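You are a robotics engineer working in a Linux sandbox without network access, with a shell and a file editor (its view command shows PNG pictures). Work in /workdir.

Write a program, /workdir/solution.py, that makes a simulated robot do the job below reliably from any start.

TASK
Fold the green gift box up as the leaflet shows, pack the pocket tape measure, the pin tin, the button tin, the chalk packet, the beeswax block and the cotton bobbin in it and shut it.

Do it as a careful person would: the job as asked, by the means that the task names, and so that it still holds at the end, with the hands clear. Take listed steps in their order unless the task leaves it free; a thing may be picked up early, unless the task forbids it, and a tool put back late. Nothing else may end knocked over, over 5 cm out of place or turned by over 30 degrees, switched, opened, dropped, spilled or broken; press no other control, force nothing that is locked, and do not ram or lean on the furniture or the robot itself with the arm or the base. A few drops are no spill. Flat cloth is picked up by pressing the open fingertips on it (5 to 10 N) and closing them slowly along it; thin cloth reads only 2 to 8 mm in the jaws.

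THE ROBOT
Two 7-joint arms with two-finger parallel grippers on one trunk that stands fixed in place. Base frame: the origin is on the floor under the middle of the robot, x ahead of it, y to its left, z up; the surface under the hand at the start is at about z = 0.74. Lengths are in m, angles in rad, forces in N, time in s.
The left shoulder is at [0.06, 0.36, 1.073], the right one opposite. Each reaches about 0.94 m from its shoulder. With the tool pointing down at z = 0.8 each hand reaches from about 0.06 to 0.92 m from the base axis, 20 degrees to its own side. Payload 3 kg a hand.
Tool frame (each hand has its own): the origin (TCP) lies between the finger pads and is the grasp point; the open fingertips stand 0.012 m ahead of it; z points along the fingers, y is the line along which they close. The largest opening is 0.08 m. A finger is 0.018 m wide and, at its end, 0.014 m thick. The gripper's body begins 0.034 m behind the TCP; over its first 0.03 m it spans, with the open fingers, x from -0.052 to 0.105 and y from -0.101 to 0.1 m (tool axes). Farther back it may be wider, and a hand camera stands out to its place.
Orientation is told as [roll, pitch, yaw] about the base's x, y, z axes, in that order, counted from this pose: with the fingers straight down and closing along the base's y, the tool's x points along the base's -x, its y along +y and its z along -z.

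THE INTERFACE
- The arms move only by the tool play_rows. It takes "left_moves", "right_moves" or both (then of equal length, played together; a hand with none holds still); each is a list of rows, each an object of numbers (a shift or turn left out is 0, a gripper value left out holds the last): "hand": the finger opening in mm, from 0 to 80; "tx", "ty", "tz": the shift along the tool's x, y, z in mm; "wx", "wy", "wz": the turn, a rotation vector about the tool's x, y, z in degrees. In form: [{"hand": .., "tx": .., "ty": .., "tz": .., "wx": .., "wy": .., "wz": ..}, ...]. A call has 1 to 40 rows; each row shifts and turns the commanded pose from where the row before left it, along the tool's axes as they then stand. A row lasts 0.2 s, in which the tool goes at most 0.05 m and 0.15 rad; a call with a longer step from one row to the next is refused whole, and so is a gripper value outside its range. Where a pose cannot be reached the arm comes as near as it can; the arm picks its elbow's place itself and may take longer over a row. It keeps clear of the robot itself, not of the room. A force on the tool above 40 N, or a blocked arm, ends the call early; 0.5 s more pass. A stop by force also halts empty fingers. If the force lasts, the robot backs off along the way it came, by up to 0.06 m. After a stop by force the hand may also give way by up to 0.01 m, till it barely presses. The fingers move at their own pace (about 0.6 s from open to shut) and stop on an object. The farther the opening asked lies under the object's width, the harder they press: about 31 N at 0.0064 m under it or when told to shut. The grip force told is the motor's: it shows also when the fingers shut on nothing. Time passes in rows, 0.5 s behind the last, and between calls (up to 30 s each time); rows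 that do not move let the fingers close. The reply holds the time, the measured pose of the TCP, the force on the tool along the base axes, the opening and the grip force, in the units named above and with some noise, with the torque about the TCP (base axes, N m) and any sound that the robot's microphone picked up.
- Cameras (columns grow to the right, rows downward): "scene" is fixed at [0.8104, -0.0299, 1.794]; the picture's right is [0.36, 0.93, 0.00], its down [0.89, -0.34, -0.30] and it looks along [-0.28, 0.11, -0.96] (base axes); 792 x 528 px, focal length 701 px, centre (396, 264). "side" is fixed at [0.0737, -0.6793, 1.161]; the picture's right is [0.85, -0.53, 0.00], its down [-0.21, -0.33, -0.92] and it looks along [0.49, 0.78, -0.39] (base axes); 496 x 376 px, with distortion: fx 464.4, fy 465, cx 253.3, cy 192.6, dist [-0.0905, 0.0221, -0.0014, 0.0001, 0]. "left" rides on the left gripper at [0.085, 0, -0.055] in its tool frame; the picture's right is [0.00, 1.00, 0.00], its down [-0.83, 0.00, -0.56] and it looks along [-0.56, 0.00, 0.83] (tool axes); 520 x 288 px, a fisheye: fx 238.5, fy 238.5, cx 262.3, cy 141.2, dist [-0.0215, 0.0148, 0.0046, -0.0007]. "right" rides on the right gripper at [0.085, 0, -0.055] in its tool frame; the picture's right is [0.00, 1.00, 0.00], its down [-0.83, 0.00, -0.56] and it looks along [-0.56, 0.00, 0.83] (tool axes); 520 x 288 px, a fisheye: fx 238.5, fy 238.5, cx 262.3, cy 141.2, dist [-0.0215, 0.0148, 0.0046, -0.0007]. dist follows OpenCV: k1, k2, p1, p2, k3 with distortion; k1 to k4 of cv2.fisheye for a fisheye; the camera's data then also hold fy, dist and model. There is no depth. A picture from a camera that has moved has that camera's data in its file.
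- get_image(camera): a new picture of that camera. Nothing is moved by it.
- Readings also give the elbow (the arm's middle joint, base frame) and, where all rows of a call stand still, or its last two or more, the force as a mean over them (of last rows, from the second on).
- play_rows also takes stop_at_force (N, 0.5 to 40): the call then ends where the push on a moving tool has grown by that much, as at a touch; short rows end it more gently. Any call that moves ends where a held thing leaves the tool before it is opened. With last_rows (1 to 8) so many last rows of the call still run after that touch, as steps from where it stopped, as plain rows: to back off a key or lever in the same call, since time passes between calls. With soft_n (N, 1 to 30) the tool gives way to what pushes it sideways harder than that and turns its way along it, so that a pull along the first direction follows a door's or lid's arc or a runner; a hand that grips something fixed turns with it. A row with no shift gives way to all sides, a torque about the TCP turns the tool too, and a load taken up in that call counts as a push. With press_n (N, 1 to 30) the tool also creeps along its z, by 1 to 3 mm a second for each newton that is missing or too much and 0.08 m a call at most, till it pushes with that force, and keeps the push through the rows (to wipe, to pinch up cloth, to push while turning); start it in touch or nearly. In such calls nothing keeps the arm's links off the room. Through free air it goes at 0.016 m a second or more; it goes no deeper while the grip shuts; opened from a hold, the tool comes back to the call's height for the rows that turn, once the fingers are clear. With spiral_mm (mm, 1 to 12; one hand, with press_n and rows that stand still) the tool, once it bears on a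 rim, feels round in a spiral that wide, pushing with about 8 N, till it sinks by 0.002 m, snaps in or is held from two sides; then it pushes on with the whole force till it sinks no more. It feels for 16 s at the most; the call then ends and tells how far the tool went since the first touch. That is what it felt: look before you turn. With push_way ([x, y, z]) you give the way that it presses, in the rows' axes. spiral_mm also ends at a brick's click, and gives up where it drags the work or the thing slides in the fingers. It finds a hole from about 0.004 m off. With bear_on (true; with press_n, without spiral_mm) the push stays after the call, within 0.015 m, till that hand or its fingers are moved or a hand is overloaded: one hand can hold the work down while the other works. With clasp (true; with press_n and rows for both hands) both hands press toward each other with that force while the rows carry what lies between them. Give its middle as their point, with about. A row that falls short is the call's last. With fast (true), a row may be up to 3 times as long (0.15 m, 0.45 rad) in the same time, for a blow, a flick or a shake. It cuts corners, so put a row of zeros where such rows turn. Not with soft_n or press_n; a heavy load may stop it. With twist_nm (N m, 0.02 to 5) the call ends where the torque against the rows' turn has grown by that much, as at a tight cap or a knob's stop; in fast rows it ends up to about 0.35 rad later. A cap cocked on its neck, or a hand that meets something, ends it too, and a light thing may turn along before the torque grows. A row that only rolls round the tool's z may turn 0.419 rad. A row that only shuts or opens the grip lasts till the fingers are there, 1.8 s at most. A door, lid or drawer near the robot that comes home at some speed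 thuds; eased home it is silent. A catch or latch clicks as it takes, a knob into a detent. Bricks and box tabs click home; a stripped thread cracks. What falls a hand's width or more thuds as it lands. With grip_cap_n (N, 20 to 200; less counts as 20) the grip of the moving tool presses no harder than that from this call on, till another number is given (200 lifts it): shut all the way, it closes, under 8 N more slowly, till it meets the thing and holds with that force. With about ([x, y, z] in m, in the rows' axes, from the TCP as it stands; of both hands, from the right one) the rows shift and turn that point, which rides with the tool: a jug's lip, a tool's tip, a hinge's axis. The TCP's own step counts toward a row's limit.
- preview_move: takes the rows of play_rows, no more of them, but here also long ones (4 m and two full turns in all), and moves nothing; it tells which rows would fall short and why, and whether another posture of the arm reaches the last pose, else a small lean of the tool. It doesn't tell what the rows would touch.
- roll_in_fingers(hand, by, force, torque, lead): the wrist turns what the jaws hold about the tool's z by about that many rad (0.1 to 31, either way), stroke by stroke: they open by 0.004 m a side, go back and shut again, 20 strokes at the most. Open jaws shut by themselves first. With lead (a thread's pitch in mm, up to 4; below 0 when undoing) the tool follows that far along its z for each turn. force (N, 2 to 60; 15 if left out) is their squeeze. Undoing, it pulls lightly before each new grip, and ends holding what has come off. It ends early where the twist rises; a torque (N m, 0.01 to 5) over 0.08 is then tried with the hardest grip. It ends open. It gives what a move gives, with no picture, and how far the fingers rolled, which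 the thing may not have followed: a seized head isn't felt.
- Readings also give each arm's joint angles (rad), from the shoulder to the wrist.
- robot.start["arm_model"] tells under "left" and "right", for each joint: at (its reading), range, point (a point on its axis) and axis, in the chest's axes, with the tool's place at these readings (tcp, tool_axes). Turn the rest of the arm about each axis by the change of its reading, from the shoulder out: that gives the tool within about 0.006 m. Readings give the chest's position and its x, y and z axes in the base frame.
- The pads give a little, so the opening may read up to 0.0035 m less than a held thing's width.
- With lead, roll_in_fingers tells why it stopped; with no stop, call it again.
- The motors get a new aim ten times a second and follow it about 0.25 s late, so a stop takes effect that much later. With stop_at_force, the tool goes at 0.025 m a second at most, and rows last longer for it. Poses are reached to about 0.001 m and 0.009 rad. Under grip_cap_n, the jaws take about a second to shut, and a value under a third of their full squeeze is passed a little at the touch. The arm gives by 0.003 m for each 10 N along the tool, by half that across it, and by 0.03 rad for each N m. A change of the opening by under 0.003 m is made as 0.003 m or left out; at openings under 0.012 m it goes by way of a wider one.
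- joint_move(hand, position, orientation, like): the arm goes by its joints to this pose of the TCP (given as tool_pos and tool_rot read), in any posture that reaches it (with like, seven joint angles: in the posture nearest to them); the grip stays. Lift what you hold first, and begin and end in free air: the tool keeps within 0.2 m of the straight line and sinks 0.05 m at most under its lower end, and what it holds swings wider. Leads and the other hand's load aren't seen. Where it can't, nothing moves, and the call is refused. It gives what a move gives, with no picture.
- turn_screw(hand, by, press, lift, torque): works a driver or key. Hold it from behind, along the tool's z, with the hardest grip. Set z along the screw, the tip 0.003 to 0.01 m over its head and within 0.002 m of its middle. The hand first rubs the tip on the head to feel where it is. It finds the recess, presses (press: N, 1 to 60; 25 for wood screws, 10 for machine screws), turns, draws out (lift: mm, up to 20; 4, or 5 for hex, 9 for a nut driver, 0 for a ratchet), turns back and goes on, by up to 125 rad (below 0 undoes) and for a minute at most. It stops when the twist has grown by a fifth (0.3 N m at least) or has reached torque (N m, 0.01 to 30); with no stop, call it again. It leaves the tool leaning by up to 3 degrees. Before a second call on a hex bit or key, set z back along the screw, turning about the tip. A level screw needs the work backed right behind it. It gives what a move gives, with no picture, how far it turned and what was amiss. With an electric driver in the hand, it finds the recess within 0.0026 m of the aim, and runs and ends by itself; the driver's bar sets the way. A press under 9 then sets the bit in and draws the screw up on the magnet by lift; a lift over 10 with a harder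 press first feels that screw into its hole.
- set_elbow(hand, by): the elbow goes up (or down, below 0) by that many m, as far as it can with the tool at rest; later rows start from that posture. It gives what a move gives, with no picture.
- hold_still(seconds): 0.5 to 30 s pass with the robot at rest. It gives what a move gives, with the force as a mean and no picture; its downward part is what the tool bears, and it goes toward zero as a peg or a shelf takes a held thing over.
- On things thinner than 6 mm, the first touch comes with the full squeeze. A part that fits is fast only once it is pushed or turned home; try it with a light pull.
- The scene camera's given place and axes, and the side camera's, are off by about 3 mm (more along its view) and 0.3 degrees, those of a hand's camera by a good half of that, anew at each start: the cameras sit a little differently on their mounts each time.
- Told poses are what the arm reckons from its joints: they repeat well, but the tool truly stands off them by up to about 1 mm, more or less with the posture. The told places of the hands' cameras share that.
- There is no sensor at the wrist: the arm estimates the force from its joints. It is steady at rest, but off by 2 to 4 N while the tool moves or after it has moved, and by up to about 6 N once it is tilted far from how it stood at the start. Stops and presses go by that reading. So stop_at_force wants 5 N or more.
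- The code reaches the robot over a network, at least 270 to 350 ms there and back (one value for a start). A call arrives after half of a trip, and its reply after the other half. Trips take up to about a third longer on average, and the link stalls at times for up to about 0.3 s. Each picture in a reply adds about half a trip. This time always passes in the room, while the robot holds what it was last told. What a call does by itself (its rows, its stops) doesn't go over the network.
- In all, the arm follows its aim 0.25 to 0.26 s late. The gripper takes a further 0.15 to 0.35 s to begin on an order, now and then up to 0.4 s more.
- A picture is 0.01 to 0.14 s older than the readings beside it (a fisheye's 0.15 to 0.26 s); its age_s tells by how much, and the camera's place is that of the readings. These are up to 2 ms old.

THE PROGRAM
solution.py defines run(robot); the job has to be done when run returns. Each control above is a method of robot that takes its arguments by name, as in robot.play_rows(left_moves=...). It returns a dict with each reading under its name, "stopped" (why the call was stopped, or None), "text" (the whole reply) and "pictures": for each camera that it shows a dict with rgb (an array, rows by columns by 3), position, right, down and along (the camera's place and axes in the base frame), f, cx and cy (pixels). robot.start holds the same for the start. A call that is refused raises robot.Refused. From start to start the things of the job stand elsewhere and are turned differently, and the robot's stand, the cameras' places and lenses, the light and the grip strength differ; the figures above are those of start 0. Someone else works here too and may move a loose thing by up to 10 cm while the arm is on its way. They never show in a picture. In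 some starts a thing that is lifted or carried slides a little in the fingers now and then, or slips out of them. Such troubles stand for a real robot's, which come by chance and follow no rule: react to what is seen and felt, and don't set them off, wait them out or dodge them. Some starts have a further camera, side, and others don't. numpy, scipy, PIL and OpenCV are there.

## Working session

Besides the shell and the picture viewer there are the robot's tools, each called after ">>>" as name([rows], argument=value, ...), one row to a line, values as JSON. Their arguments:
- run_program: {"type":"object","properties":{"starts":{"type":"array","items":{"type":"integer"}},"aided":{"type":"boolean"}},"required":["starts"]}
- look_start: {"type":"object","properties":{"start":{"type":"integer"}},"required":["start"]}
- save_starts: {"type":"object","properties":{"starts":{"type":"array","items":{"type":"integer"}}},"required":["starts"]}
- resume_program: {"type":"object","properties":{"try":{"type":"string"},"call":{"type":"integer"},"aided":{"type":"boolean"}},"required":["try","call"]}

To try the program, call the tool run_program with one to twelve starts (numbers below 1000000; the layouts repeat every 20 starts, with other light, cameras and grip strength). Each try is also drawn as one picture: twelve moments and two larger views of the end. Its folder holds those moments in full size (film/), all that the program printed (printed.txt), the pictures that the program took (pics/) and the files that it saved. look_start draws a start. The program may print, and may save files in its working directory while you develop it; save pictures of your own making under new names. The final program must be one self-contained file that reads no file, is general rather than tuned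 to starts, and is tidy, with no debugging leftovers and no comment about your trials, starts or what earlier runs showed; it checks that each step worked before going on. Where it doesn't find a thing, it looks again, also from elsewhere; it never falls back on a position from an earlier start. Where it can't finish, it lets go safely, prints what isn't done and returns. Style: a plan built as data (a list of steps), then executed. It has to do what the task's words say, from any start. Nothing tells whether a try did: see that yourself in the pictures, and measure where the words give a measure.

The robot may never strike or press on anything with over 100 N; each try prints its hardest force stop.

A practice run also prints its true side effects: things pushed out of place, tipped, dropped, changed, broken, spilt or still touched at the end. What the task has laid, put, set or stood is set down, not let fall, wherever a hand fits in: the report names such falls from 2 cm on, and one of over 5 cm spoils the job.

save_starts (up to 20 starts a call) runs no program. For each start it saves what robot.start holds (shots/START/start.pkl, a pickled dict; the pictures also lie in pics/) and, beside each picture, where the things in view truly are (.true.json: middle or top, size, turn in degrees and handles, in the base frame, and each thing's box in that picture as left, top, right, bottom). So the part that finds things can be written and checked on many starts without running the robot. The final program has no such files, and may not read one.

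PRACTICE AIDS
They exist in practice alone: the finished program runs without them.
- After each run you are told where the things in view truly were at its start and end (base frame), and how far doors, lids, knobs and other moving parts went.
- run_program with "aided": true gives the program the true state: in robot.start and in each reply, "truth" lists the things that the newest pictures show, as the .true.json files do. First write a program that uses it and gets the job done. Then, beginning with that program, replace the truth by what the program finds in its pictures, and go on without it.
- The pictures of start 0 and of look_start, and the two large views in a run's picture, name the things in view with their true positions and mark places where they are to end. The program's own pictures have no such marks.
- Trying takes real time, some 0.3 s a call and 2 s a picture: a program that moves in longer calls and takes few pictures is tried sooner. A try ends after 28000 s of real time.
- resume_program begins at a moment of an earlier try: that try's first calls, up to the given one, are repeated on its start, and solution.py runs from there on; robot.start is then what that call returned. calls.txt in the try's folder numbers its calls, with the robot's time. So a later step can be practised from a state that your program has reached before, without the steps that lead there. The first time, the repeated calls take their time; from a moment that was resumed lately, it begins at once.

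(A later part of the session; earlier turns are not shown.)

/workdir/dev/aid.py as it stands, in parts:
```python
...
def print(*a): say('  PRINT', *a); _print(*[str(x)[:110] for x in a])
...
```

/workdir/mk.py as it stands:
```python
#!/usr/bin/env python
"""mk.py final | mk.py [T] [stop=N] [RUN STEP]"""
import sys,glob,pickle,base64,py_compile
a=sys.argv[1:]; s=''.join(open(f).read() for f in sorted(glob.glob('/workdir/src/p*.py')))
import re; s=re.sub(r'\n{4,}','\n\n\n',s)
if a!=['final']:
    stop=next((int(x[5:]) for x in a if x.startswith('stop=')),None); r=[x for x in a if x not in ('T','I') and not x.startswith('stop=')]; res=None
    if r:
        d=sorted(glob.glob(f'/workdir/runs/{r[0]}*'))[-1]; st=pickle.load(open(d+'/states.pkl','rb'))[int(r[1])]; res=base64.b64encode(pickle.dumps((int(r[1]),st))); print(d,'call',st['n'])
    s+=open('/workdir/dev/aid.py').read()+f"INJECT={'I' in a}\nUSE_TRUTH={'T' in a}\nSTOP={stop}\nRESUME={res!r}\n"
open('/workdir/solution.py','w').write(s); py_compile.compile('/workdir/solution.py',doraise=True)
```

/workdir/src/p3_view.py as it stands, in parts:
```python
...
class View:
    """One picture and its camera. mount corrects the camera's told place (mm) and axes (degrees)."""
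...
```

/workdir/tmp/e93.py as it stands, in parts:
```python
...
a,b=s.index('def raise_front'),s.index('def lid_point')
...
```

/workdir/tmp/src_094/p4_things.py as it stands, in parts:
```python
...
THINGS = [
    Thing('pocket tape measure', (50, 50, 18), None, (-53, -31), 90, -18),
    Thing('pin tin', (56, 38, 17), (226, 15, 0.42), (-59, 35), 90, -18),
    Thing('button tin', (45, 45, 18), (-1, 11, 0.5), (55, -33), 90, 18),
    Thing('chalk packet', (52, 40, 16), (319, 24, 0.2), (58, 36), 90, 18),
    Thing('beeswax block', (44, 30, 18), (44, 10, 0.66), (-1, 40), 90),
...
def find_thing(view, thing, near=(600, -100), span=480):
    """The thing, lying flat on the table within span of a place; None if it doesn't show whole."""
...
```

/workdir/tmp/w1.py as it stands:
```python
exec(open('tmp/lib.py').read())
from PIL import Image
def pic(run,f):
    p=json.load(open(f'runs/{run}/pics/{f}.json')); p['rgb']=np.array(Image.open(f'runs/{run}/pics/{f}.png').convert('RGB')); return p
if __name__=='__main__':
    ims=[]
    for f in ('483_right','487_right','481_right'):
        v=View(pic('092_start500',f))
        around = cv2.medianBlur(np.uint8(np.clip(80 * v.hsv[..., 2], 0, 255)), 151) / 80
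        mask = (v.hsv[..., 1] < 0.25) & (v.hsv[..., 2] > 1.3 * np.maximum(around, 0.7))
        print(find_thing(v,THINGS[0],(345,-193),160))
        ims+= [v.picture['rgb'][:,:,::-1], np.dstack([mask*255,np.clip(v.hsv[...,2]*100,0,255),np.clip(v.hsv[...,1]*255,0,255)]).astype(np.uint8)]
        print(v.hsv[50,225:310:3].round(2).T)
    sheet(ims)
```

View /workdir/tmp/a.jpg

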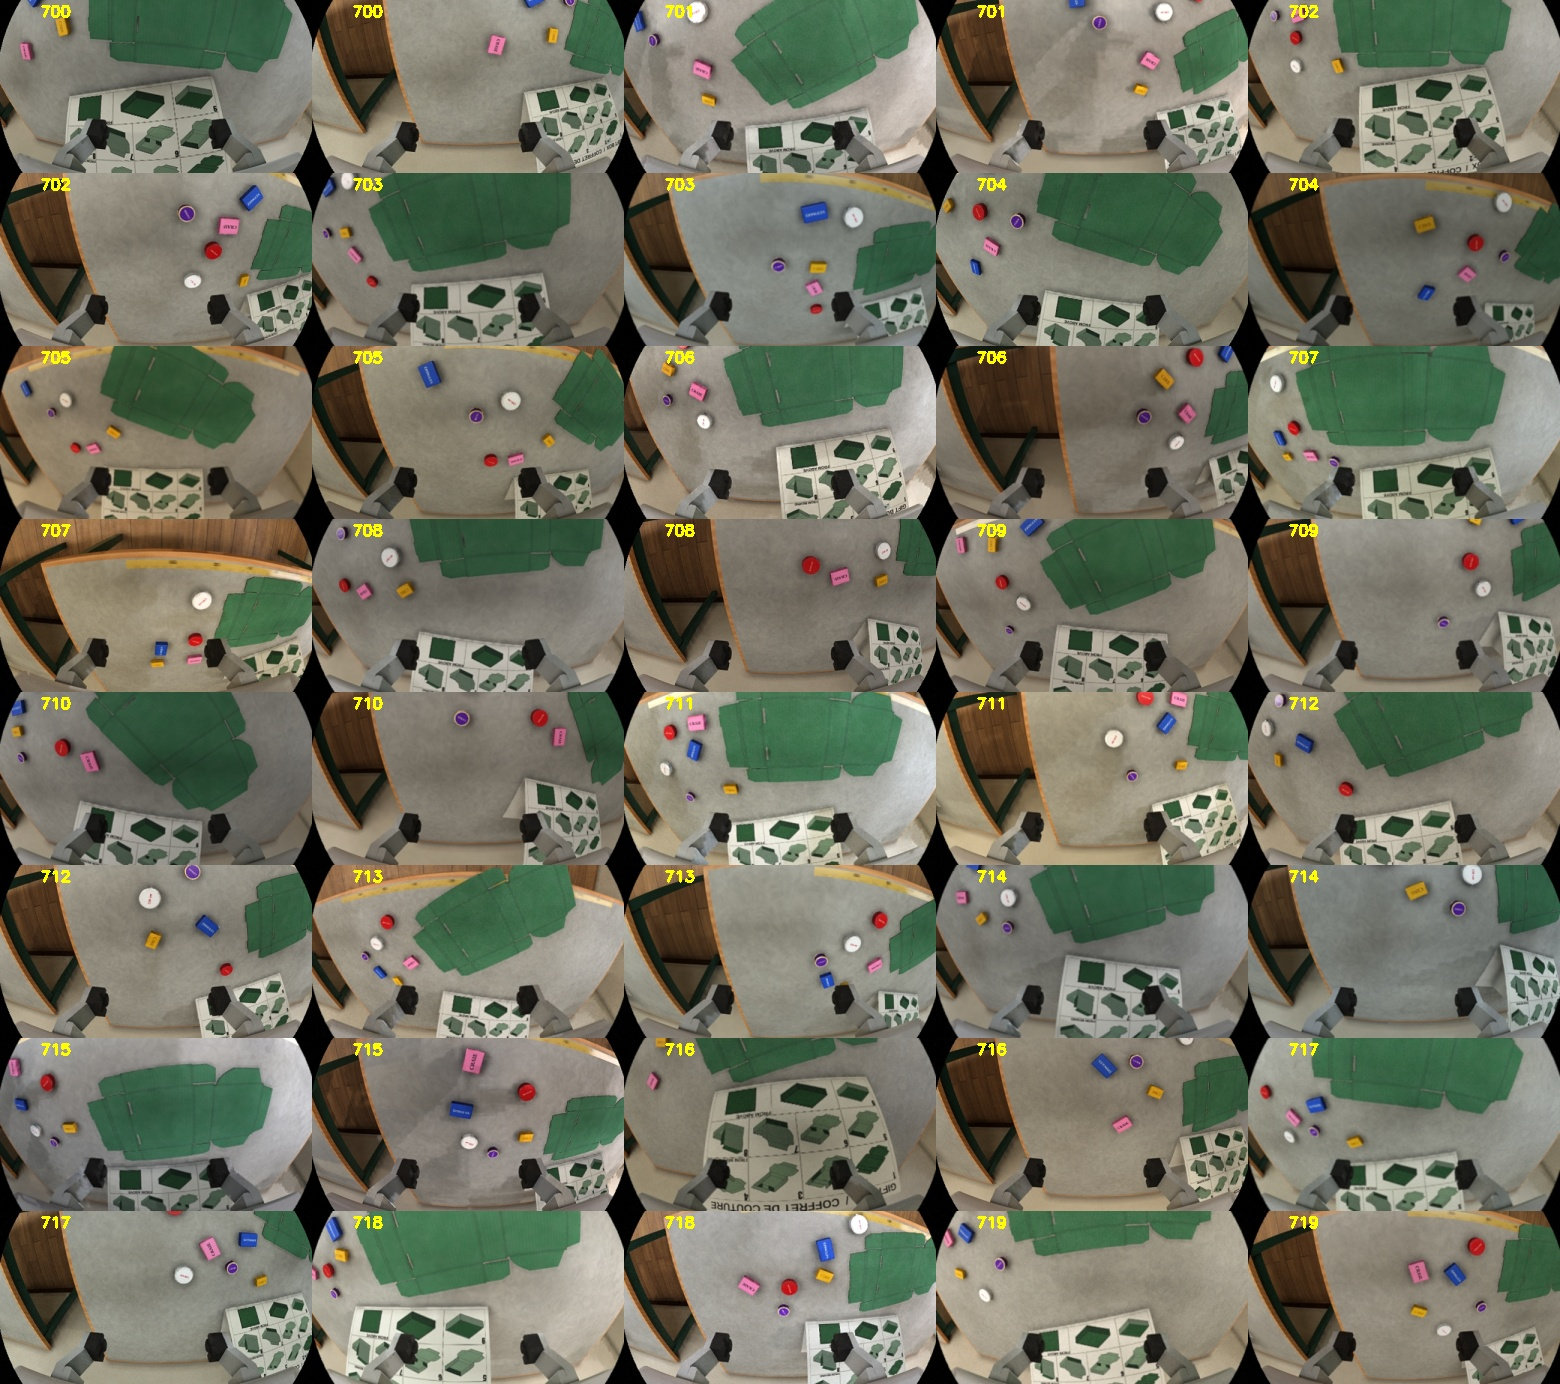

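```bash
cd /workdir; cat > tmp/c5.py <<'E'
# regression: same detections with old and new balance on the packing pictures, and how the white disc fares when over-exposed
exec(open('tmp/w1.py').read().split("if __name__")[0])
newtc=table_colour
def oldtc(rgb):
    grey=(np.ptp(rgb,axis=2)<0.25*rgb.max(2))&(rgb.max(2)>60)
    return np.median(rgb[grey],0) if grey.sum()>1000 else np.float32(128)
for r in sorted(glob.glob('runs/09[56]_start*'))[::2]+['runs/092_start503']:
    run=r[5:]; fs=[f.split('/')[-1][:-4] for f in sorted(glob.glob(f'{r}/pics/*_right.png'))]
    o=run
    for f in fs[4:6]:
        p=pic(run,f); res=[]
        for tc in (oldtc,newtc):
            table_colour=tc; v=View(p); res.append([find_thing(v,t) for t in THINGS])
        o+=' |'+' '.join('..' if not a and not b else 'LOST' if not b else 'gain' if not a else f'{np.linalg.norm(a.middle-b.middle):.1f}' for a,b in zip(*res))
    print(o,flush=True)
E
python tmp/c5.py
```

```text
095_start540 |0.0 0.0 0.0 .. 0.0 0.6 |0.0 0.0 .. 0.0 0.0 ..
095_start543 |0.0 0.0 0.0 0.0 0.0 .. |0.4 0.0 0.0 0.0 0.0 0.0
095_start546 |.. 0.2 .. .. .. .. |0.0 0.0 0.0 0.0 0.0 0.0
095_start549 |0.0 0.1 0.0 .. 0.2 0.3 |0.0 0.0 0.0 0.1 0.0 0.0
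095_start551 |.. .. .. 0.0 0.0 .. |0.0 0.0 0.0 0.1 0.0 0.0
095_start557 |0.0 0.1 0.0 0.0 0.0 0.0 |0.0 0.0 0.0 0.6 .. ..
096_start562 |0.6 0.0 .. .. 0.0 .. |0.0 0.0 0.0 0.0 0.0 0.0
096_start567 |.. .. .. 0.0 .. 0.0 |0.0 0.0 0.0 0.0 0.0 ..
096_start573 |0.0 0.0 0.0 0.0 0.0 0.0 |.. .. 0.0 0.0 .. ..
096_start576 |0.0 .. 0.0 0.0 0.2 0.0 |0.0 0.0 0.0 0.0 0.0 0.0
096_start580 |2.3 0.0 0.0 .. 0.1 0.0 |0.0 0.2 .. 0.0 0.0 ..
096_start586 |.. 0.0 .. .. .. .. |0.0 0.0 0.0 0.0 0.0 0.0
092_start503 |0.0 0.0 0.0 0.3 0.0 .. |0.0 0.0 0.0 0.0 0.0 0.0
```

```bash
cd /workdir; ./mk.py final; python -c "import solution; print('ok')"; diff tmp/final_094.py solution.py; cp solution.py tmp/final_097.py; rm -rf tmp/src_097; cp -r src tmp/src_097
```

```text
ok
182a183,194
> def table_colour(rgb):
>     """The colour in which the grey table shows under the light and the camera's cast."""
>     pixels = rgb[::2, ::2].reshape(-1, 3)
>     pixels = pixels[(pixels.max(1) > 60) & (pixels[:, 1] < 1.2 * pixels[:, ::2].max(1))]
>     colour = np.full(3, 128, np.float32)
>     for spread in (0.5, 0.25, 0.25):
>         grey = np.ptp(pixels / colour, axis=1) < spread * (pixels / colour).max(1)
>         if grey.sum() > 250:
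>             colour = np.median(pixels[grey], 0)
>     return colour
> 
> 
189,190c201
<         grey = (np.ptp(rgb, axis=2) < 0.25 * rgb.max(2)) & (rgb.max(2) > 60)
<         table = np.median(rgb[grey], 0) if grey.sum() > 1000 else np.float32(128)
---
>         table = table_colour(rgb)
```

>>> run_program(starts=[588,601,602,604,605,607,609,611,613,615,616,617])

```text
start 588: the program ran to its end; ended at 912 s after 366 calls; force stops 0; side effects: none; picture: runs/098_start588/film.png
truly, at the start (base frame, m): green gift box middle [0.39, 0.113, 0.741], turned 7.0 degrees; pocket tape measure middle [0.475, -0.134, 0.749], turned 127.0 degrees; green gift box inside top [0.389, 0.115, 0.743], turned 7.0 degrees; pin tin middle [0.318, -0.18, 0.748], turned -145.0 degrees; button tin middle [0.538, -0.347, 0.749], turned 169.0 degrees; chalk packet middle [0.567, -0.262, 0.748], turned -68.0 degrees; beeswax block middle [0.568, -0.111, 0.749], turned -63.0 degrees; cotton bobbin middle [0.379, -0.286, 0.749], turned 94.0 degrees; green gift box right side middle [0.505, 0.128, 0.741], turned to 0.0 degrees (shut 90.0, open 0.0); green gift box right front ear middle [0.519, 0.021, 0.741], turned to -0.0 degrees (shut 90.0, open 0.0); green gift box right back ear middle [0.492, 0.233, 0.741], turned to 0.0 degrees (shut 90.0, open 0.0); green gift box front wall middle [0.403, 0.007, 0.741], turned to -0.0 degrees (shut 90.0, open 0.0); green gift box wall top middle [0.406, -0.021, 0.741], turned to -0.0 degrees (shut 90.0, open 0.0); green gift box back wall middle [0.376, 0.219, 0.741], turned to -0.0 degrees (shut 90.0, open 0.0); green gift box inner wall middle [0.41, -0.049, 0.741], turned to -0.0 degrees (shut 90.0, open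 0.0); green gift box right lid wing middle [0.469, 0.336, 0.741], turned to 0.0 degrees (shut 90.0, open 0.0)
truly, at the end (base frame, m): green gift box middle [0.441, 0.122, 0.741], turned -3.0 degrees; pocket tape measure middle [0.389, 0.096, 0.752], turned 132.0 degrees; green gift box inside top [0.441, 0.123, 0.743], turned -3.0 degrees; pin tin middle [0.387, 0.163, 0.751], turned -93.0 degrees; button tin middle [0.492, 0.086, 0.752], turned 168.0 degrees; chalk packet middle [0.485, 0.157, 0.751], turned -94.0 degrees; beeswax block middle [0.441, 0.163, 0.752], turned -93.0 degrees; cotton bobbin middle [0.44, 0.099, 0.752], turned 97.0 degrees; green gift box wall top middle [0.437, 0.043, 0.792], turned to 80.9 degrees (shut 90.0, open 0.0); green gift box front wall middle [0.436, 0.04, 0.767], turned to 89.5 degrees (shut 90.0, open 0.0); green gift box inner wall middle [0.437, 0.047, 0.768], turned to 98.2 degrees (shut 90.0, open 0.0); green gift box lid flap middle [0.437, 0.052, 0.767], turned to 85.8 degrees (shut 90.0, open 0.0); green gift box left front ear middle [0.374, 0.047, 0.767], turned to 89.6 degrees (shut 90.0, open 0.0); green gift box right front ear middle [0.499, 0.04, 0.767], turned to 89.6 degrees (shut 90.0, open 0.0); green gift box lid middle [0.441, 0.129, 0.789], turned to 93.9 degrees (shut 90.0, open 0.0); green gift box left lid wing middle [0.354, 0.131, 0.77], turned to 90.3 degrees (shut 90.0, open 0.0)
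truly, parts that move: green gift box right side turns from 90 (shut) to 0 (open) degrees: 0 at the start, 0 to 140.2 on the way, 89.5 at the end; green gift box right front ear turns from 90 (shut) to 0 (open) degrees: -0 at the start, -8.4 to 138.6 on the way, 89.6 at the end; green gift box right back ear turns from 90 (shut) to 0 (open) degrees: 0 at the start, -8.7 to 144.4 on the way, 89.7 at the end; green gift box front wall turns from 90 (shut) to 0 (open) degrees: -0 at the start, -0 to 92.2 on the way, 89.5 at the end; green gift box wall top turns from 90 (shut) to 0 (open) degrees: -0 at the start, -0 to 96.9 on the way, 80.9 at the end; green gift box back wall turns from 90 (shut) to 0 (open) degrees: -0 at the start, -0.5 to 90.5 on the way, 87.6 at the end; green gift box inner wall turns from 90 (shut) to 0 (open) degrees: -0 at the start, -0 to 101.1 on the way, 98.2 at the end; green gift box right lid wing turns from 90 (shut) to 0 (open) degrees: 0 at the start, 0 to 154.8 on the way, 90.3 at the end
pack the chalk packet: stopped in row 2 (right hand): the held thing left the tool; the commanded pose is now the measured one
The box is folded, packed and shut.

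start 601: the program ran to its end; ended at 1066 s after 445 calls; force stops 1, the hardest at 40 N; side effects: none; picture: runs/098_start601/film.png
truly, at the start (base frame, m): green gift box middle [0.545, 0.175, 0.741], turned 32.0 degrees; pocket tape measure middle [0.443, -0.095, 0.749], turned -76.0 degrees; green gift box inside top [0.544, 0.176, 0.743], turned 32.0 degrees; pin tin middle [0.418, -0.321, 0.748], turned 5.0 degrees; button tin middle [0.366, 0.009, 0.749], turned -155.0 degrees; chalk packet middle [0.59, -0.114, 0.748], turned -116.0 degrees; beeswax block middle [0.694, -0.125, 0.749], turned -108.0 degrees; cotton bobbin middle [0.486, -0.265, 0.749], turned 166.0 degrees; green gift box left side middle [0.446, 0.112, 0.741], turned to 0.0 degrees (shut 90.0, open 0.0); green gift box back wall middle [0.488, 0.265, 0.741], turned to -0.0 degrees (shut 90.0, open 0.0); green gift box left back ear middle [0.39, 0.202, 0.741], turned to 0.0 degrees (shut 90.0, open 0.0); green gift box front wall middle [0.602, 0.085, 0.741], turned to -0.0 degrees (shut 90.0, open 0.0); green gift box left front ear middle [0.504, 0.022, 0.741], turned to -0.0 degrees (shut 90.0, open 0.0); green gift box wall top middle [0.617, 0.061, 0.741], turned to -0.0 degrees (shut 90.0, open 0.0); green gift box right side middle [0.643, 0.237, 0.741], turned to 0.0 degrees (shut 90.0, open 0.0); green gift box inner wall middle [0.632, 0.037, 0.741], turned to -0.0 degrees (shut 90.0, open 0.0)
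truly, at the end (base frame, m): green gift box middle [0.505, 0.11, 0.741], turned -2.0 degrees; pocket tape measure middle [0.452, 0.085, 0.752], turned -82.0 degrees; green gift box inside top [0.505, 0.111, 0.743], turned -2.0 degrees; pin tin middle [0.448, 0.149, 0.751], turned 87.0 degrees; button tin middle [0.556, 0.077, 0.752], turned -138.0 degrees; chalk packet middle [0.561, 0.146, 0.751], turned -92.0 degrees; beeswax block middle [0.504, 0.152, 0.752], turned -93.0 degrees; cotton bobbin middle [0.504, 0.088, 0.752], turned 171.0 degrees; green gift box wall top middle [0.502, 0.031, 0.792], turned to 81.5 degrees (shut 90.0, open 0.0); green gift box lid flap middle [0.502, 0.04, 0.772], turned to 87.5 degrees (shut 90.0, open 0.0); green gift box front wall middle [0.502, 0.028, 0.767], turned to 89.5 degrees (shut 90.0, open 0.0); green gift box inner wall middle [0.502, 0.035, 0.768], turned to 97.6 degrees (shut 90.0, open 0.0); green gift box left front ear middle [0.439, 0.034, 0.767], turned to 89.6 degrees (shut 90.0, open 0.0); green gift box right front ear middle [0.565, 0.029, 0.767], turned to 89.6 degrees (shut 90.0, open 0.0); green gift box lid middle [0.505, 0.117, 0.792], turned to 92.1 degrees (shut 90.0, open 0.0); green gift box left lid wing middle [0.421, 0.117, 0.773], turned to 97.7 degrees (shut 90.0, open 0.0)
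truly, parts that move: green gift box left side turns from 90 (shut) to 0 (open) degrees: 0 at the start, 0 to 141.1 on the way, 89.2 at the end; green gift box back wall turns from 90 (shut) to 0 (open) degrees: -0 at the start, -0.5 to 90.5 on the way, 87.5 at the end; green gift box left back ear turns from 90 (shut) to 0 (open) degrees: 0 at the start, -10.5 to 146.7 on the way, 89.5 at the end; green gift box front wall turns from 90 (shut) to 0 (open) degrees: -0 at the start, -0 to 92.8 on the way, 89.5 at the end; green gift box left front ear turns from 90 (shut) to 0 (open) degrees: -0 at the start, -10.3 to 138.7 on the way, 89.6 at the end; green gift box wall top turns from 90 (shut) to 0 (open) degrees: -0 at the start, -0 to 97 on the way, 81.5 at the end; green gift box right side turns from 90 (shut) to 0 (open) degrees: 0 at the start, 0 to 139.9 on the way, 89.2 at the end; green gift box inner wall turns from 90 (shut) to 0 (open) degrees: -0 at the start, -0 to 107.7 on the way, 97.6 at the end
fold the front wall over the ears: stopped in row 3 (left hand): the force on the tool passed its limit at 40 N (the readings are from after the stop); the commanded pose is now the measured one
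The box is folded, packed and shut.

start 602: the program ran to its end; ended at 950 s after 371 calls; force stops 0; side effects: none; picture: runs/098_start602/film.png
truly, at the start (base frame, m): green gift box middle [0.576, 0.108, 0.741], turned 1.0 degrees; pocket tape measure middle [0.693, -0.277, 0.749], turned 45.0 degrees; green gift box inside top [0.576, 0.11, 0.743], turned 1.0 degrees; pin tin middle [0.445, -0.156, 0.748], turned 139.0 degrees; button tin middle [0.591, -0.237, 0.749], turned -126.0 degrees; chalk packet middle [0.522, -0.208, 0.748], turned -87.0 degrees; beeswax block middle [0.703, -0.094, 0.749], turned -170.0 degrees; cotton bobbin middle [0.497, -0.316, 0.749], turned -149.0 degrees; green gift box back wall middle [0.575, 0.215, 0.741], turned to -0.0 degrees (shut 90.0, open 0.0); green gift box right back ear middle [0.692, 0.215, 0.741], turned to 0.0 degrees (shut 90.0, open 0.0); green gift box right side middle [0.693, 0.109, 0.741], turned to 0.0 degrees (shut 90.0, open 0.0); green gift box lid middle [0.574, 0.316, 0.741], turned to 0.0 degrees (shut 90.0, open 0.0); leaflet middle [0.844, 0.187, 0.873], turned -79.0 degrees; green gift box left back ear middle [0.459, 0.213, 0.741], turned to 0.0 degrees (shut 90.0, open 0.0); green gift box left side middle [0.46, 0.107, 0.741], turned to 0.0 degrees (shut 90.0, open 0.0); green gift box right lid wing middle [0.681, 0.321, 0.741], turned to 0.0 degrees (shut 90.0, open 0.0)
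truly, at the end (base frame, m): green gift box middle [0.497, 0.113, 0.741], turned 6.0 degrees; pocket tape measure middle [0.45, 0.077, 0.752], turned 52.0 degrees; green gift box inside top [0.497, 0.114, 0.743], turned 6.0 degrees; pin tin middle [0.436, 0.144, 0.751], turned -84.0 degrees; button tin middle [0.555, 0.086, 0.752], turned -147.0 degrees; chalk packet middle [0.55, 0.157, 0.751], turned -84.0 degrees; beeswax block middle [0.492, 0.152, 0.752], turned -84.0 degrees; cotton bobbin middle [0.501, 0.094, 0.752], turned -144.0 degrees; green gift box wall top middle [0.506, 0.035, 0.792], turned to 85.4 degrees (shut 90.0, open 0.0); green gift box front wall middle [0.506, 0.031, 0.767], turned to 89.4 degrees (shut 90.0, open 0.0); green gift box inner wall middle [0.505, 0.038, 0.767], turned to 93.9 degrees (shut 90.0, open 0.0); green gift box lid flap middle [0.505, 0.043, 0.765], turned to 85.2 degrees (shut 90.0, open 0.0); green gift box right front ear middle [0.567, 0.042, 0.767], turned to 89.6 degrees (shut 90.0, open 0.0); green gift box left front ear middle [0.443, 0.028, 0.767], turned to 89.6 degrees (shut 90.0, open 0.0); green gift box lid middle [0.496, 0.12, 0.789], turned to 94.4 degrees (shut 90.0, open 0.0); green gift box right lid wing middle [0.582, 0.127, 0.769], turned to 91.6 degrees (shut 90.0, open 0.0)
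truly, parts that move: green gift box back wall turns from 90 (shut) to 0 (open) degrees: -0 at the start, -0.4 to 90.5 on the way, 87.6 at the end; green gift box right back ear turns from 90 (shut) to 0 (open) degrees: 0 at the start, -7.3 to 144.1 on the way, 89.6 at the end; green gift box right side turns from 90 (shut) to 0 (open) degrees: 0 at the start, 0 to 139.5 on the way, 89.6 at the end; green gift box lid turns from 90 (shut) to 0 (open) degrees: 0 at the start, 0 to 94.4 on the way, 94.4 at the end; green gift box left back ear turns from 90 (shut) to 0 (open) degrees: 0 at the start, -10.2 to 142.8 on the way, 89.6 at the end; green gift box left side turns from 90 (shut) to 0 (open) degrees: 0 at the start, 0 to 140.9 on the way, 89.6 at the end; green gift box right lid wing turns from 90 (shut) to 0 (open) degrees: 0 at the start, 0 to 156.9 on the way, 91.6 at the end; green gift box front wall turns from 90 (shut) to 0 (open) degrees: -0 at the start, -0 to 92.5 on the way, 89.4 at the end
The box is folded, packed and shut.

start 604: the program ran to its end; ended at 961 s after 386 calls; force stops 0; side effects: none; picture: runs/098_start604/film.png
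truly, at the start (base frame, m): green gift box middle [0.505, 0.113, 0.741], turned -20.0 degrees; pocket tape measure middle [0.377, -0.201, 0.749], turned -119.0 degrees; green gift box inside top [0.505, 0.114, 0.743], turned -20.0 degrees; pin tin middle [0.681, -0.375, 0.748], turned -20.0 degrees; button tin middle [0.495, -0.259, 0.749], turned -167.0 degrees; chalk packet middle [0.603, -0.255, 0.748], turned -126.0 degrees; beeswax block middle [0.451, -0.399, 0.749], turned 111.0 degrees; cotton bobbin middle [0.535, -0.14, 0.749], turned 131.0 degrees; green gift box front wall middle [0.468, 0.012, 0.741], turned to -0.0 degrees (shut 90.0, open 0.0); green gift box wall top middle [0.459, -0.014, 0.741], turned to -0.0 degrees (shut 90.0, open 0.0); green gift box inner wall middle [0.449, -0.041, 0.741], turned to -0.0 degrees (shut 90.0, open 0.0); green gift box left front ear middle [0.359, 0.052, 0.741], turned to -0.0 degrees (shut 90.0, open 0.0); green gift box right front ear middle [0.577, -0.028, 0.741], turned to -0.0 degrees (shut 90.0, open 0.0); green gift box left side middle [0.395, 0.153, 0.741], turned to 0.0 degrees (shut 90.0, open 0.0); green gift box right side middle [0.614, 0.073, 0.741], turned to 0.0 degrees (shut 90.0, open 0.0); green gift box back wall middle [0.541, 0.213, 0.741], turned to -0.0 degrees (shut 90.0, open 0.0)
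truly, at the end (base frame, m): green gift box middle [0.499, 0.093, 0.741], turned -7.0 degrees; pocket tape measure middle [0.445, 0.074, 0.752], turned -118.0 degrees; green gift box inside top [0.499, 0.095, 0.743], turned -7.0 degrees; pin tin middle [0.445, 0.136, 0.751], turned 83.0 degrees; button tin middle [0.548, 0.057, 0.752], turned -165.0 degrees; chalk packet middle [0.56, 0.124, 0.751], turned -97.0 degrees; beeswax block middle [0.506, 0.135, 0.752], turned -98.0 degrees; cotton bobbin middle [0.499, 0.073, 0.752], turned 134.0 degrees; green gift box wall top middle [0.489, 0.015, 0.792], turned to 82.0 degrees (shut 90.0, open 0.0); green gift box lid flap middle [0.49, 0.024, 0.77], turned to 87.0 degrees (shut 90.0, open 0.0); green gift box front wall middle [0.488, 0.012, 0.767], turned to 89.5 degrees (shut 90.0, open 0.0); green gift box inner wall middle [0.489, 0.019, 0.768], turned to 97.1 degrees (shut 90.0, open 0.0); green gift box right front ear middle [0.551, 0.007, 0.767], turned to 89.6 degrees (shut 90.0, open 0.0); green gift box left front ear middle [0.427, 0.023, 0.767], turned to 89.6 degrees (shut 90.0, open 0.0); green gift box lid middle [0.5, 0.1, 0.791], turned to 92.7 degrees (shut 90.0, open 0.0); green gift box left lid wing middle [0.416, 0.108, 0.772], turned to 99.8 degrees (shut 90.0, open 0.0)
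truly, parts that move: green gift box front wall turns from 90 (shut) to 0 (open) degrees: -0 at the start, -0 to 93 on the way, 89.5 at the end; green gift box wall top turns from 90 (shut) to 0 (open) degrees: -0 at the start, -0 to 96.3 on the way, 82 at the end; green gift box inner wall turns from 90 (shut) to 0 (open) degrees: -0 at the start, -0 to 103.4 on the way, 97.1 at the end; green gift box left front ear turns from 90 (shut) to 0 (open) degrees: -0 at the start, -10.8 to 137.9 on the way, 89.6 at the end; green gift box right front ear turns from 90 (shut) to 0 (open) degrees: -0 at the start, -6.1 to 139.7 on the way, 89.6 at the end; green gift box left side turns from 90 (shut) to 0 (open) degrees: 0 at the start, 0 to 141.3 on the way, 89.3 at the end; green gift box right side turns from 90 (shut) to 0 (open) degrees: 0 at the start, 0 to 138.7 on the way, 89.3 at the end; green gift box back wall turns from 90 (shut) to 0 (open) degrees: -0 at the start, -1.6 to 90.5 on the way, 87.5 at the end
pack the chalk packet: stopped in row 4 (right hand): the held thing left the tool; the commanded pose is now the measured one
The box is folded, packed and shut.

start 605: the program ran to its end; ended at 969 s after 396 calls; force stops 0; side effects: none; picture: runs/098_start605/film.png
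truly, at the start (base frame, m): green gift box middle [0.588, 0.19, 0.741], turned -24.0 degrees; pocket tape measure middle [0.598, -0.141, 0.749], turned -120.0 degrees; green gift box inside top [0.589, 0.192, 0.743], turned -24.0 degrees; pin tin middle [0.531, -0.336, 0.748], turned 17.0 degrees; button tin middle [0.805, -0.175, 0.749], turned -117.0 degrees; chalk packet middle [0.804, -0.089, 0.748], turned -71.0 degrees; beeswax block middle [0.726, 0.011, 0.749], turned -131.0 degrees; cotton bobbin middle [0.64, -0.227, 0.749], turned -21.0 degrees; green gift box left side middle [0.482, 0.238, 0.741], turned to 0.0 degrees (shut 90.0, open 0.0); green gift box left front ear middle [0.437, 0.14, 0.741], turned to -0.0 degrees (shut 90.0, open 0.0); green gift box front wall middle [0.544, 0.093, 0.741], turned to -0.0 degrees (shut 90.0, open 0.0); green gift box wall top middle [0.532, 0.067, 0.741], turned to -0.0 degrees (shut 90.0, open 0.0); green gift box inner wall middle [0.521, 0.042, 0.741], turned to -0.0 degrees (shut 90.0, open 0.0); green gift box left back ear middle [0.526, 0.335, 0.741], turned to 0.0 degrees (shut 90.0, open 0.0); green gift box back wall middle [0.632, 0.288, 0.741], turned to -0.0 degrees (shut 90.0, open 0.0); green gift box right side middle [0.694, 0.142, 0.741], turned to 0.0 degrees (shut 90.0, open 0.0)
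truly, at the end (base frame, m): green gift box middle [0.526, 0.093, 0.741], turned -1.0 degrees; pocket tape measure middle [0.472, 0.064, 0.752], turned -119.0 degrees; green gift box inside top [0.526, 0.094, 0.743], turned -1.0 degrees; pin tin middle [0.47, 0.13, 0.751], turned 89.0 degrees; button tin middle [0.581, 0.059, 0.752], turned -115.0 degrees; chalk packet middle [0.583, 0.13, 0.751], turned -91.0 degrees; beeswax block middle [0.528, 0.135, 0.752], turned -91.0 degrees; cotton bobbin middle [0.529, 0.073, 0.752], turned -16.0 degrees; green gift box wall top middle [0.524, 0.014, 0.792], turned to 84.5 degrees (shut 90.0, open 0.0); green gift box front wall middle [0.524, 0.011, 0.767], turned to 89.4 degrees (shut 90.0, open 0.0); green gift box inner wall middle [0.524, 0.018, 0.768], turned to 94.7 degrees (shut 90.0, open 0.0); green gift box lid flap middle [0.524, 0.023, 0.765], turned to 85.4 degrees (shut 90.0, open 0.0); green gift box right front ear middle [0.586, 0.013, 0.767], turned to 89.6 degrees (shut 90.0, open 0.0); green gift box left front ear middle [0.461, 0.016, 0.767], turned to 89.6 degrees (shut 90.0, open 0.0); green gift box lid middle [0.526, 0.1, 0.789], turned to 94.3 degrees (shut 90.0, open 0.0); green gift box left lid wing middle [0.442, 0.099, 0.77], turned to 100.1 degrees (shut 90.0, open 0.0)
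truly, parts that move: green gift box left side turns from 90 (shut) to 0 (open) degrees: 0 at the start, -1 to 141.1 on the way, 89.6 at the end; green gift box left front ear turns from 90 (shut) to 0 (open) degrees: -0 at the start, -10.4 to 139.7 on the way, 89.6 at the end; green gift box front wall turns from 90 (shut) to 0 (open) degrees: -0 at the start, -0 to 91.6 on the way, 89.4 at the end; green gift box wall top turns from 90 (shut) to 0 (open) degrees: -0 at the start, -0 to 97.2 on the way, 84.5 at the end; green gift box inner wall turns from 90 (shut) to 0 (open) degrees: -0 at the start, -0 to 104.9 on the way, 94.7 at the end; green gift box left back ear turns from 90 (shut) to 0 (open) degrees: 0 at the start, -10.6 to 141.8 on the way, 89.6 at the end; green gift box back wall turns from 90 (shut) to 0 (open) degrees: -0 at the start, -0.7 to 90.5 on the way, 87.7 at the end; green gift box right side turns from 90 (shut) to 0 (open) degrees: 0 at the start, 0 to 139.4 on the way, 89.6 at the end
The box is folded, packed and shut.

start 607: the program ran to its end; ended at 1042 s after 425 calls; force stops 0; side effects: none; picture: runs/098_start607/film.png
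truly, at the start (base frame, m): green gift box middle [0.569, 0.038, 0.741], turned 1.0 degrees; pocket tape measure middle [0.498, -0.224, 0.749], turned -35.0 degrees; green gift box inside top [0.569, 0.04, 0.743], turned 1.0 degrees; pin tin middle [0.685, -0.32, 0.748], turned 176.0 degrees; button tin middle [0.643, -0.215, 0.749], turned -112.0 degrees; chalk packet middle [0.756, -0.197, 0.748], turned -85.0 degrees; beeswax block middle [0.773, -0.332, 0.749], turned 100.0 degrees; cotton bobbin middle [0.772, -0.104, 0.749], turned -104.0 degrees; green gift box back wall middle [0.567, 0.145, 0.741], turned to -0.0 degrees (shut 90.0, open 0.0); green gift box lid middle [0.566, 0.246, 0.741], turned to 0.0 degrees (shut 90.0, open 0.0); green gift box left back ear middle [0.451, 0.143, 0.741], turned to 0.0 degrees (shut 90.0, open 0.0); green gift box right back ear middle [0.684, 0.145, 0.741], turned to 0.0 degrees (shut 90.0, open 0.0); green gift box left lid wing middle [0.46, 0.248, 0.741], turned to 0.0 degrees (shut 90.0, open 0.0); green gift box left side middle [0.452, 0.037, 0.741], turned to 0.0 degrees (shut 90.0, open 0.0); green gift box right lid wing middle [0.672, 0.251, 0.741], turned to 0.0 degrees (shut 90.0, open 0.0); green gift box right side middle [0.685, 0.039, 0.741], turned to 0.0 degrees (shut 90.0, open 0.0)
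truly, at the end (base frame, m): green gift box middle [0.531, 0.041, 0.741], turned 6.0 degrees; pocket tape measure middle [0.484, 0.007, 0.752], turned -40.0 degrees; green gift box inside top [0.531, 0.042, 0.743], turned 6.0 degrees; pin tin middle [0.471, 0.071, 0.751], turned -84.0 degrees; button tin middle [0.587, 0.015, 0.752], turned -115.0 degrees; chalk packet middle [0.583, 0.084, 0.751], turned -85.0 degrees; beeswax block middle [0.527, 0.082, 0.752], turned 96.0 degrees; cotton bobbin middle [0.535, 0.02, 0.752], turned -98.0 degrees; green gift box wall top middle [0.539, -0.038, 0.792], turned to 84.8 degrees (shut 90.0, open 0.0); green gift box front wall middle [0.54, -0.041, 0.767], turned to 89.4 degrees (shut 90.0, open 0.0); green gift box inner wall middle [0.539, -0.034, 0.768], turned to 94.4 degrees (shut 90.0, open 0.0); green gift box lid flap middle [0.538, -0.029, 0.767], turned to 85.9 degrees (shut 90.0, open 0.0); green gift box right front ear middle [0.601, -0.031, 0.767], turned to 89.6 degrees (shut 90.0, open 0.0); green gift box left front ear middle [0.477, -0.044, 0.767], turned to 89.6 degrees (shut 90.0, open 0.0); green gift box lid middle [0.531, 0.048, 0.789], turned to 93.9 degrees (shut 90.0, open 0.0); green gift box right lid wing middle [0.618, 0.053, 0.77], turned to 90.1 degrees (shut 90.0, open 0.0)
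truly, parts that move: green gift box back wall turns from 90 (shut) to 0 (open) degrees: -0 at the start, -2.7 to 90.5 on the way, 87.6 at the end; green gift box lid turns from 90 (shut) to 0 (open) degrees: 0 at the start, 0 to 93.9 on the way, 93.9 at the end; green gift box left back ear turns from 90 (shut) to 0 (open) degrees: 0 at the start, -11.3 to 143.9 on the way, 89.6 at the end; green gift box right back ear turns from 90 (shut) to 0 (open) degrees: 0 at the start, -7.1 to 143.7 on the way, 89.6 at the end; green gift box left lid wing turns from 90 (shut) to 0 (open) degrees: 0 at the start, 0 to 169.5 on the way, 99 at the end; green gift box left side turns from 90 (shut) to 0 (open) degrees: 0 at the start, 0 to 141.4 on the way, 89.5 at the end; green gift box right lid wing turns from 90 (shut) to 0 (open) degrees: 0 at the start, 0 to 153.8 on the way, 90.1 at the end; green gift box right side turns from 90 (shut) to 0 (open) degrees: 0 at the start, 0 to 139.4 on the way, 89.5 at the end
pack the pin tin: stopped in row 4 (right hand): the held thing left the tool; the commanded pose is now the measured one
pack the chalk packet: stopped in row 9 (right hand): the held thing left the tool; the commanded pose is now the measured one
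The box is folded, packed and shut.

start 609: the program ran to its end; ended at 979 s after 384 calls; force stops 0; side effects: none; picture: runs/098_start609/film.png
truly, at the start (base frame, m): green gift box middle [0.563, 0.165, 0.741], turned 25.0 degrees; pocket tape measure middle [0.691, -0.119, 0.749], turned -133.0 degrees; green gift box inside top [0.562, 0.166, 0.743], turned 25.0 degrees; pin tin middle [0.457, -0.047, 0.748], turned 125.0 degrees; button tin middle [0.612, -0.18, 0.749], turned 175.0 degrees; chalk packet middle [0.463, -0.325, 0.748], turned -8.0 degrees; beeswax block middle [0.49, -0.18, 0.749], turned 165.0 degrees; cotton bobbin middle [0.816, -0.227, 0.749], turned -116.0 degrees; green gift box right side middle [0.669, 0.213, 0.741], turned to 0.0 degrees (shut 90.0, open 0.0); green gift box back wall middle [0.519, 0.262, 0.741], turned to -0.0 degrees (shut 90.0, open 0.0); green gift box right back ear middle [0.625, 0.31, 0.741], turned to 0.0 degrees (shut 90.0, open 0.0); green gift box front wall middle [0.608, 0.067, 0.741], turned to -0.0 degrees (shut 90.0, open 0.0); green gift box right front ear middle [0.714, 0.115, 0.741], turned to -0.0 degrees (shut 90.0, open 0.0); green gift box left side middle [0.457, 0.116, 0.741], turned to 0.0 degrees (shut 90.0, open 0.0); green gift box wall top middle [0.62, 0.042, 0.741], turned to -0.0 degrees (shut 90.0, open 0.0); green gift box left back ear middle [0.413, 0.212, 0.741], turned to 0.0 degrees (shut 90.0, open 0.0)
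truly, at the end (base frame, m): green gift box middle [0.492, 0.127, 0.741], turned 0.0 degrees; pocket tape measure middle [0.439, 0.1, 0.752], turned -135.0 degrees; green gift box inside top [0.492, 0.129, 0.743], turned 0.0 degrees; pin tin middle [0.432, 0.164, 0.751], turned 90.0 degrees; button tin middle [0.544, 0.095, 0.752], turned 174.0 degrees; chalk packet middle [0.547, 0.166, 0.751], turned 90.0 degrees; beeswax block middle [0.489, 0.17, 0.752], turned -90.0 degrees; cotton bobbin middle [0.492, 0.108, 0.752], turned -120.0 degrees; green gift box wall top middle [0.492, 0.048, 0.792], turned to 83.2 degrees (shut 90.0, open 0.0); green gift box front wall middle [0.492, 0.045, 0.767], turned to 89.5 degrees (shut 90.0, open 0.0); green gift box lid flap middle [0.492, 0.057, 0.77], turned to 86.9 degrees (shut 90.0, open 0.0); green gift box inner wall middle [0.492, 0.052, 0.768], turned to 95.9 degrees (shut 90.0, open 0.0); green gift box left front ear middle [0.429, 0.048, 0.767], turned to 89.6 degrees (shut 90.0, open 0.0); green gift box right front ear middle [0.554, 0.049, 0.767], turned to 89.6 degrees (shut 90.0, open 0.0); green gift box lid middle [0.491, 0.134, 0.791], turned to 92.8 degrees (shut 90.0, open 0.0); green gift box left lid wing middle [0.407, 0.131, 0.772], turned to 98.1 degrees (shut 90.0, open 0.0)
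truly, parts that move: green gift box right side turns from 90 (shut) to 0 (open) degrees: 0 at the start, 0 to 139.6 on the way, 89.3 at the end; green gift box back wall turns from 90 (shut) to 0 (open) degrees: -0 at the start, -1.3 to 90.5 on the way, 87.5 at the end; green gift box right back ear turns from 90 (shut) to 0 (open) degrees: 0 at the start, -7.5 to 142.4 on the way, 89.5 at the end; green gift box front wall turns from 90 (shut) to 0 (open) degrees: -0 at the start, -0 to 91.9 on the way, 89.5 at the end; green gift box right front ear turns from 90 (shut) to 0 (open) degrees: -0 at the start, -7.2 to 138.4 on the way, 89.6 at the end; green gift box left side turns from 90 (shut) to 0 (open) degrees: 0 at the start, 0 to 140.5 on the way, 89.3 at the end; green gift box wall top turns from 90 (shut) to 0 (open) degrees: -0 at the start, -0 to 96.5 on the way, 83.2 at the end; green gift box left back ear turns from 90 (shut) to 0 (open) degrees: 0 at the start, -9.4 to 146 on the way, 89.5 at the end
The box is folded, packed and shut.

start 611: the program ran to its end; ended at 935 s after 365 calls; force stops 0; side effects: none; picture: runs/098_start611/film.png
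truly, at the start (base frame, m): green gift box middle [0.501, 0.095, 0.741], turned 2.0 degrees; pocket tape measure middle [0.587, -0.342, 0.749], turned -22.0 degrees; green gift box inside top [0.501, 0.097, 0.743], turned 2.0 degrees; pin tin middle [0.53, -0.19, 0.748], turned 149.0 degrees; button tin middle [0.464, -0.265, 0.749], turned -102.0 degrees; chalk packet middle [0.452, -0.161, 0.748], turned 87.0 degrees; beeswax block middle [0.666, -0.098, 0.749], turned 93.0 degrees; cotton bobbin middle [0.708, -0.276, 0.749], turned 39.0 degrees; green gift box right side middle [0.618, 0.099, 0.741], turned to 0.0 degrees (shut 90.0, open 0.0); green gift box right back ear middle [0.614, 0.205, 0.741], turned to 0.0 degrees (shut 90.0, open 0.0); leaflet middle [0.896, 0.061, 0.873], turned -76.0 degrees; green gift box right front ear middle [0.621, -0.008, 0.741], turned to -0.0 degrees (shut 90.0, open 0.0); green gift box right lid wing middle [0.6, 0.31, 0.741], turned to 0.0 degrees (shut 90.0, open 0.0); green gift box back wall middle [0.498, 0.202, 0.741], turned to -0.0 degrees (shut 90.0, open 0.0); green gift box front wall middle [0.504, -0.012, 0.741], turned to -0.0 degrees (shut 90.0, open 0.0); green gift box lid middle [0.494, 0.303, 0.741], turned to 0.0 degrees (shut 90.0, open 0.0)
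truly, at the end (base frame, m): green gift box middle [0.512, 0.087, 0.741], turned 1.0 degrees; pocket tape measure middle [0.458, 0.059, 0.752], turned -19.0 degrees; green gift box inside top [0.512, 0.089, 0.743], turned 1.0 degrees; pin tin middle [0.453, 0.123, 0.751], turned -89.0 degrees; button tin middle [0.565, 0.057, 0.752], turned -111.0 degrees; chalk packet middle [0.567, 0.124, 0.751], turned 91.0 degrees; beeswax block middle [0.51, 0.128, 0.752], turned 91.0 degrees; cotton bobbin middle [0.511, 0.067, 0.752], turned 37.0 degrees; green gift box wall top middle [0.513, 0.009, 0.792], turned to 87.5 degrees (shut 90.0, open 0.0); green gift box lid flap middle [0.513, 0.017, 0.77], turned to 87.0 degrees (shut 90.0, open 0.0); green gift box front wall middle [0.513, 0.005, 0.767], turned to 89.4 degrees (shut 90.0, open 0.0); green gift box inner wall middle [0.513, 0.013, 0.767], turned to 91.7 degrees (shut 90.0, open 0.0); green gift box right front ear middle [0.575, 0.01, 0.767], turned to 89.6 degrees (shut 90.0, open 0.0); green gift box left front ear middle [0.45, 0.008, 0.767], turned to 89.6 degrees (shut 90.0, open 0.0); green gift box lid middle [0.512, 0.094, 0.791], turned to 92.7 degrees (shut 90.0, open 0.0); green gift box left lid wing middle [0.428, 0.09, 0.772], turned to 98.0 degrees (shut 90.0, open 0.0)
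truly, parts that move: green gift box right side turns from 90 (shut) to 0 (open) degrees: 0 at the start, 0 to 139.4 on the way, 89.3 at the end; green gift box right back ear turns from 90 (shut) to 0 (open) degrees: 0 at the start, -7.1 to 143.7 on the way, 89.4 at the end; green gift box right front ear turns from 90 (shut) to 0 (open) degrees: -0 at the start, -6.8 to 140 on the way, 89.6 at the end; green gift box right lid wing turns from 90 (shut) to 0 (open) degrees: 0 at the start, 0 to 155.6 on the way, 91.3 at the end; green gift box back wall turns from 90 (shut) to 0 (open) degrees: -0 at the start, -0.8 to 90.5 on the way, 87.5 at the end; green gift box front wall turns from 90 (shut) to 0 (open) degrees: -0 at the start, -0 to 94.6 on the way, 89.4 at the end; green gift box lid turns from 90 (shut) to 0 (open) degrees: 0 at the start, 0 to 92.7 on the way, 92.7 at the end; green gift box lid flap turns from 90 (shut) to 0 (open) degrees: 0 at the start, 0 to 104.9 on the way, 87 at the end
The box is folded, packed and shut.

start 613: the program ran to its end; ended at 1125 s after 459 calls; force stops 0; side effects: none; picture: runs/098_start613/film.png
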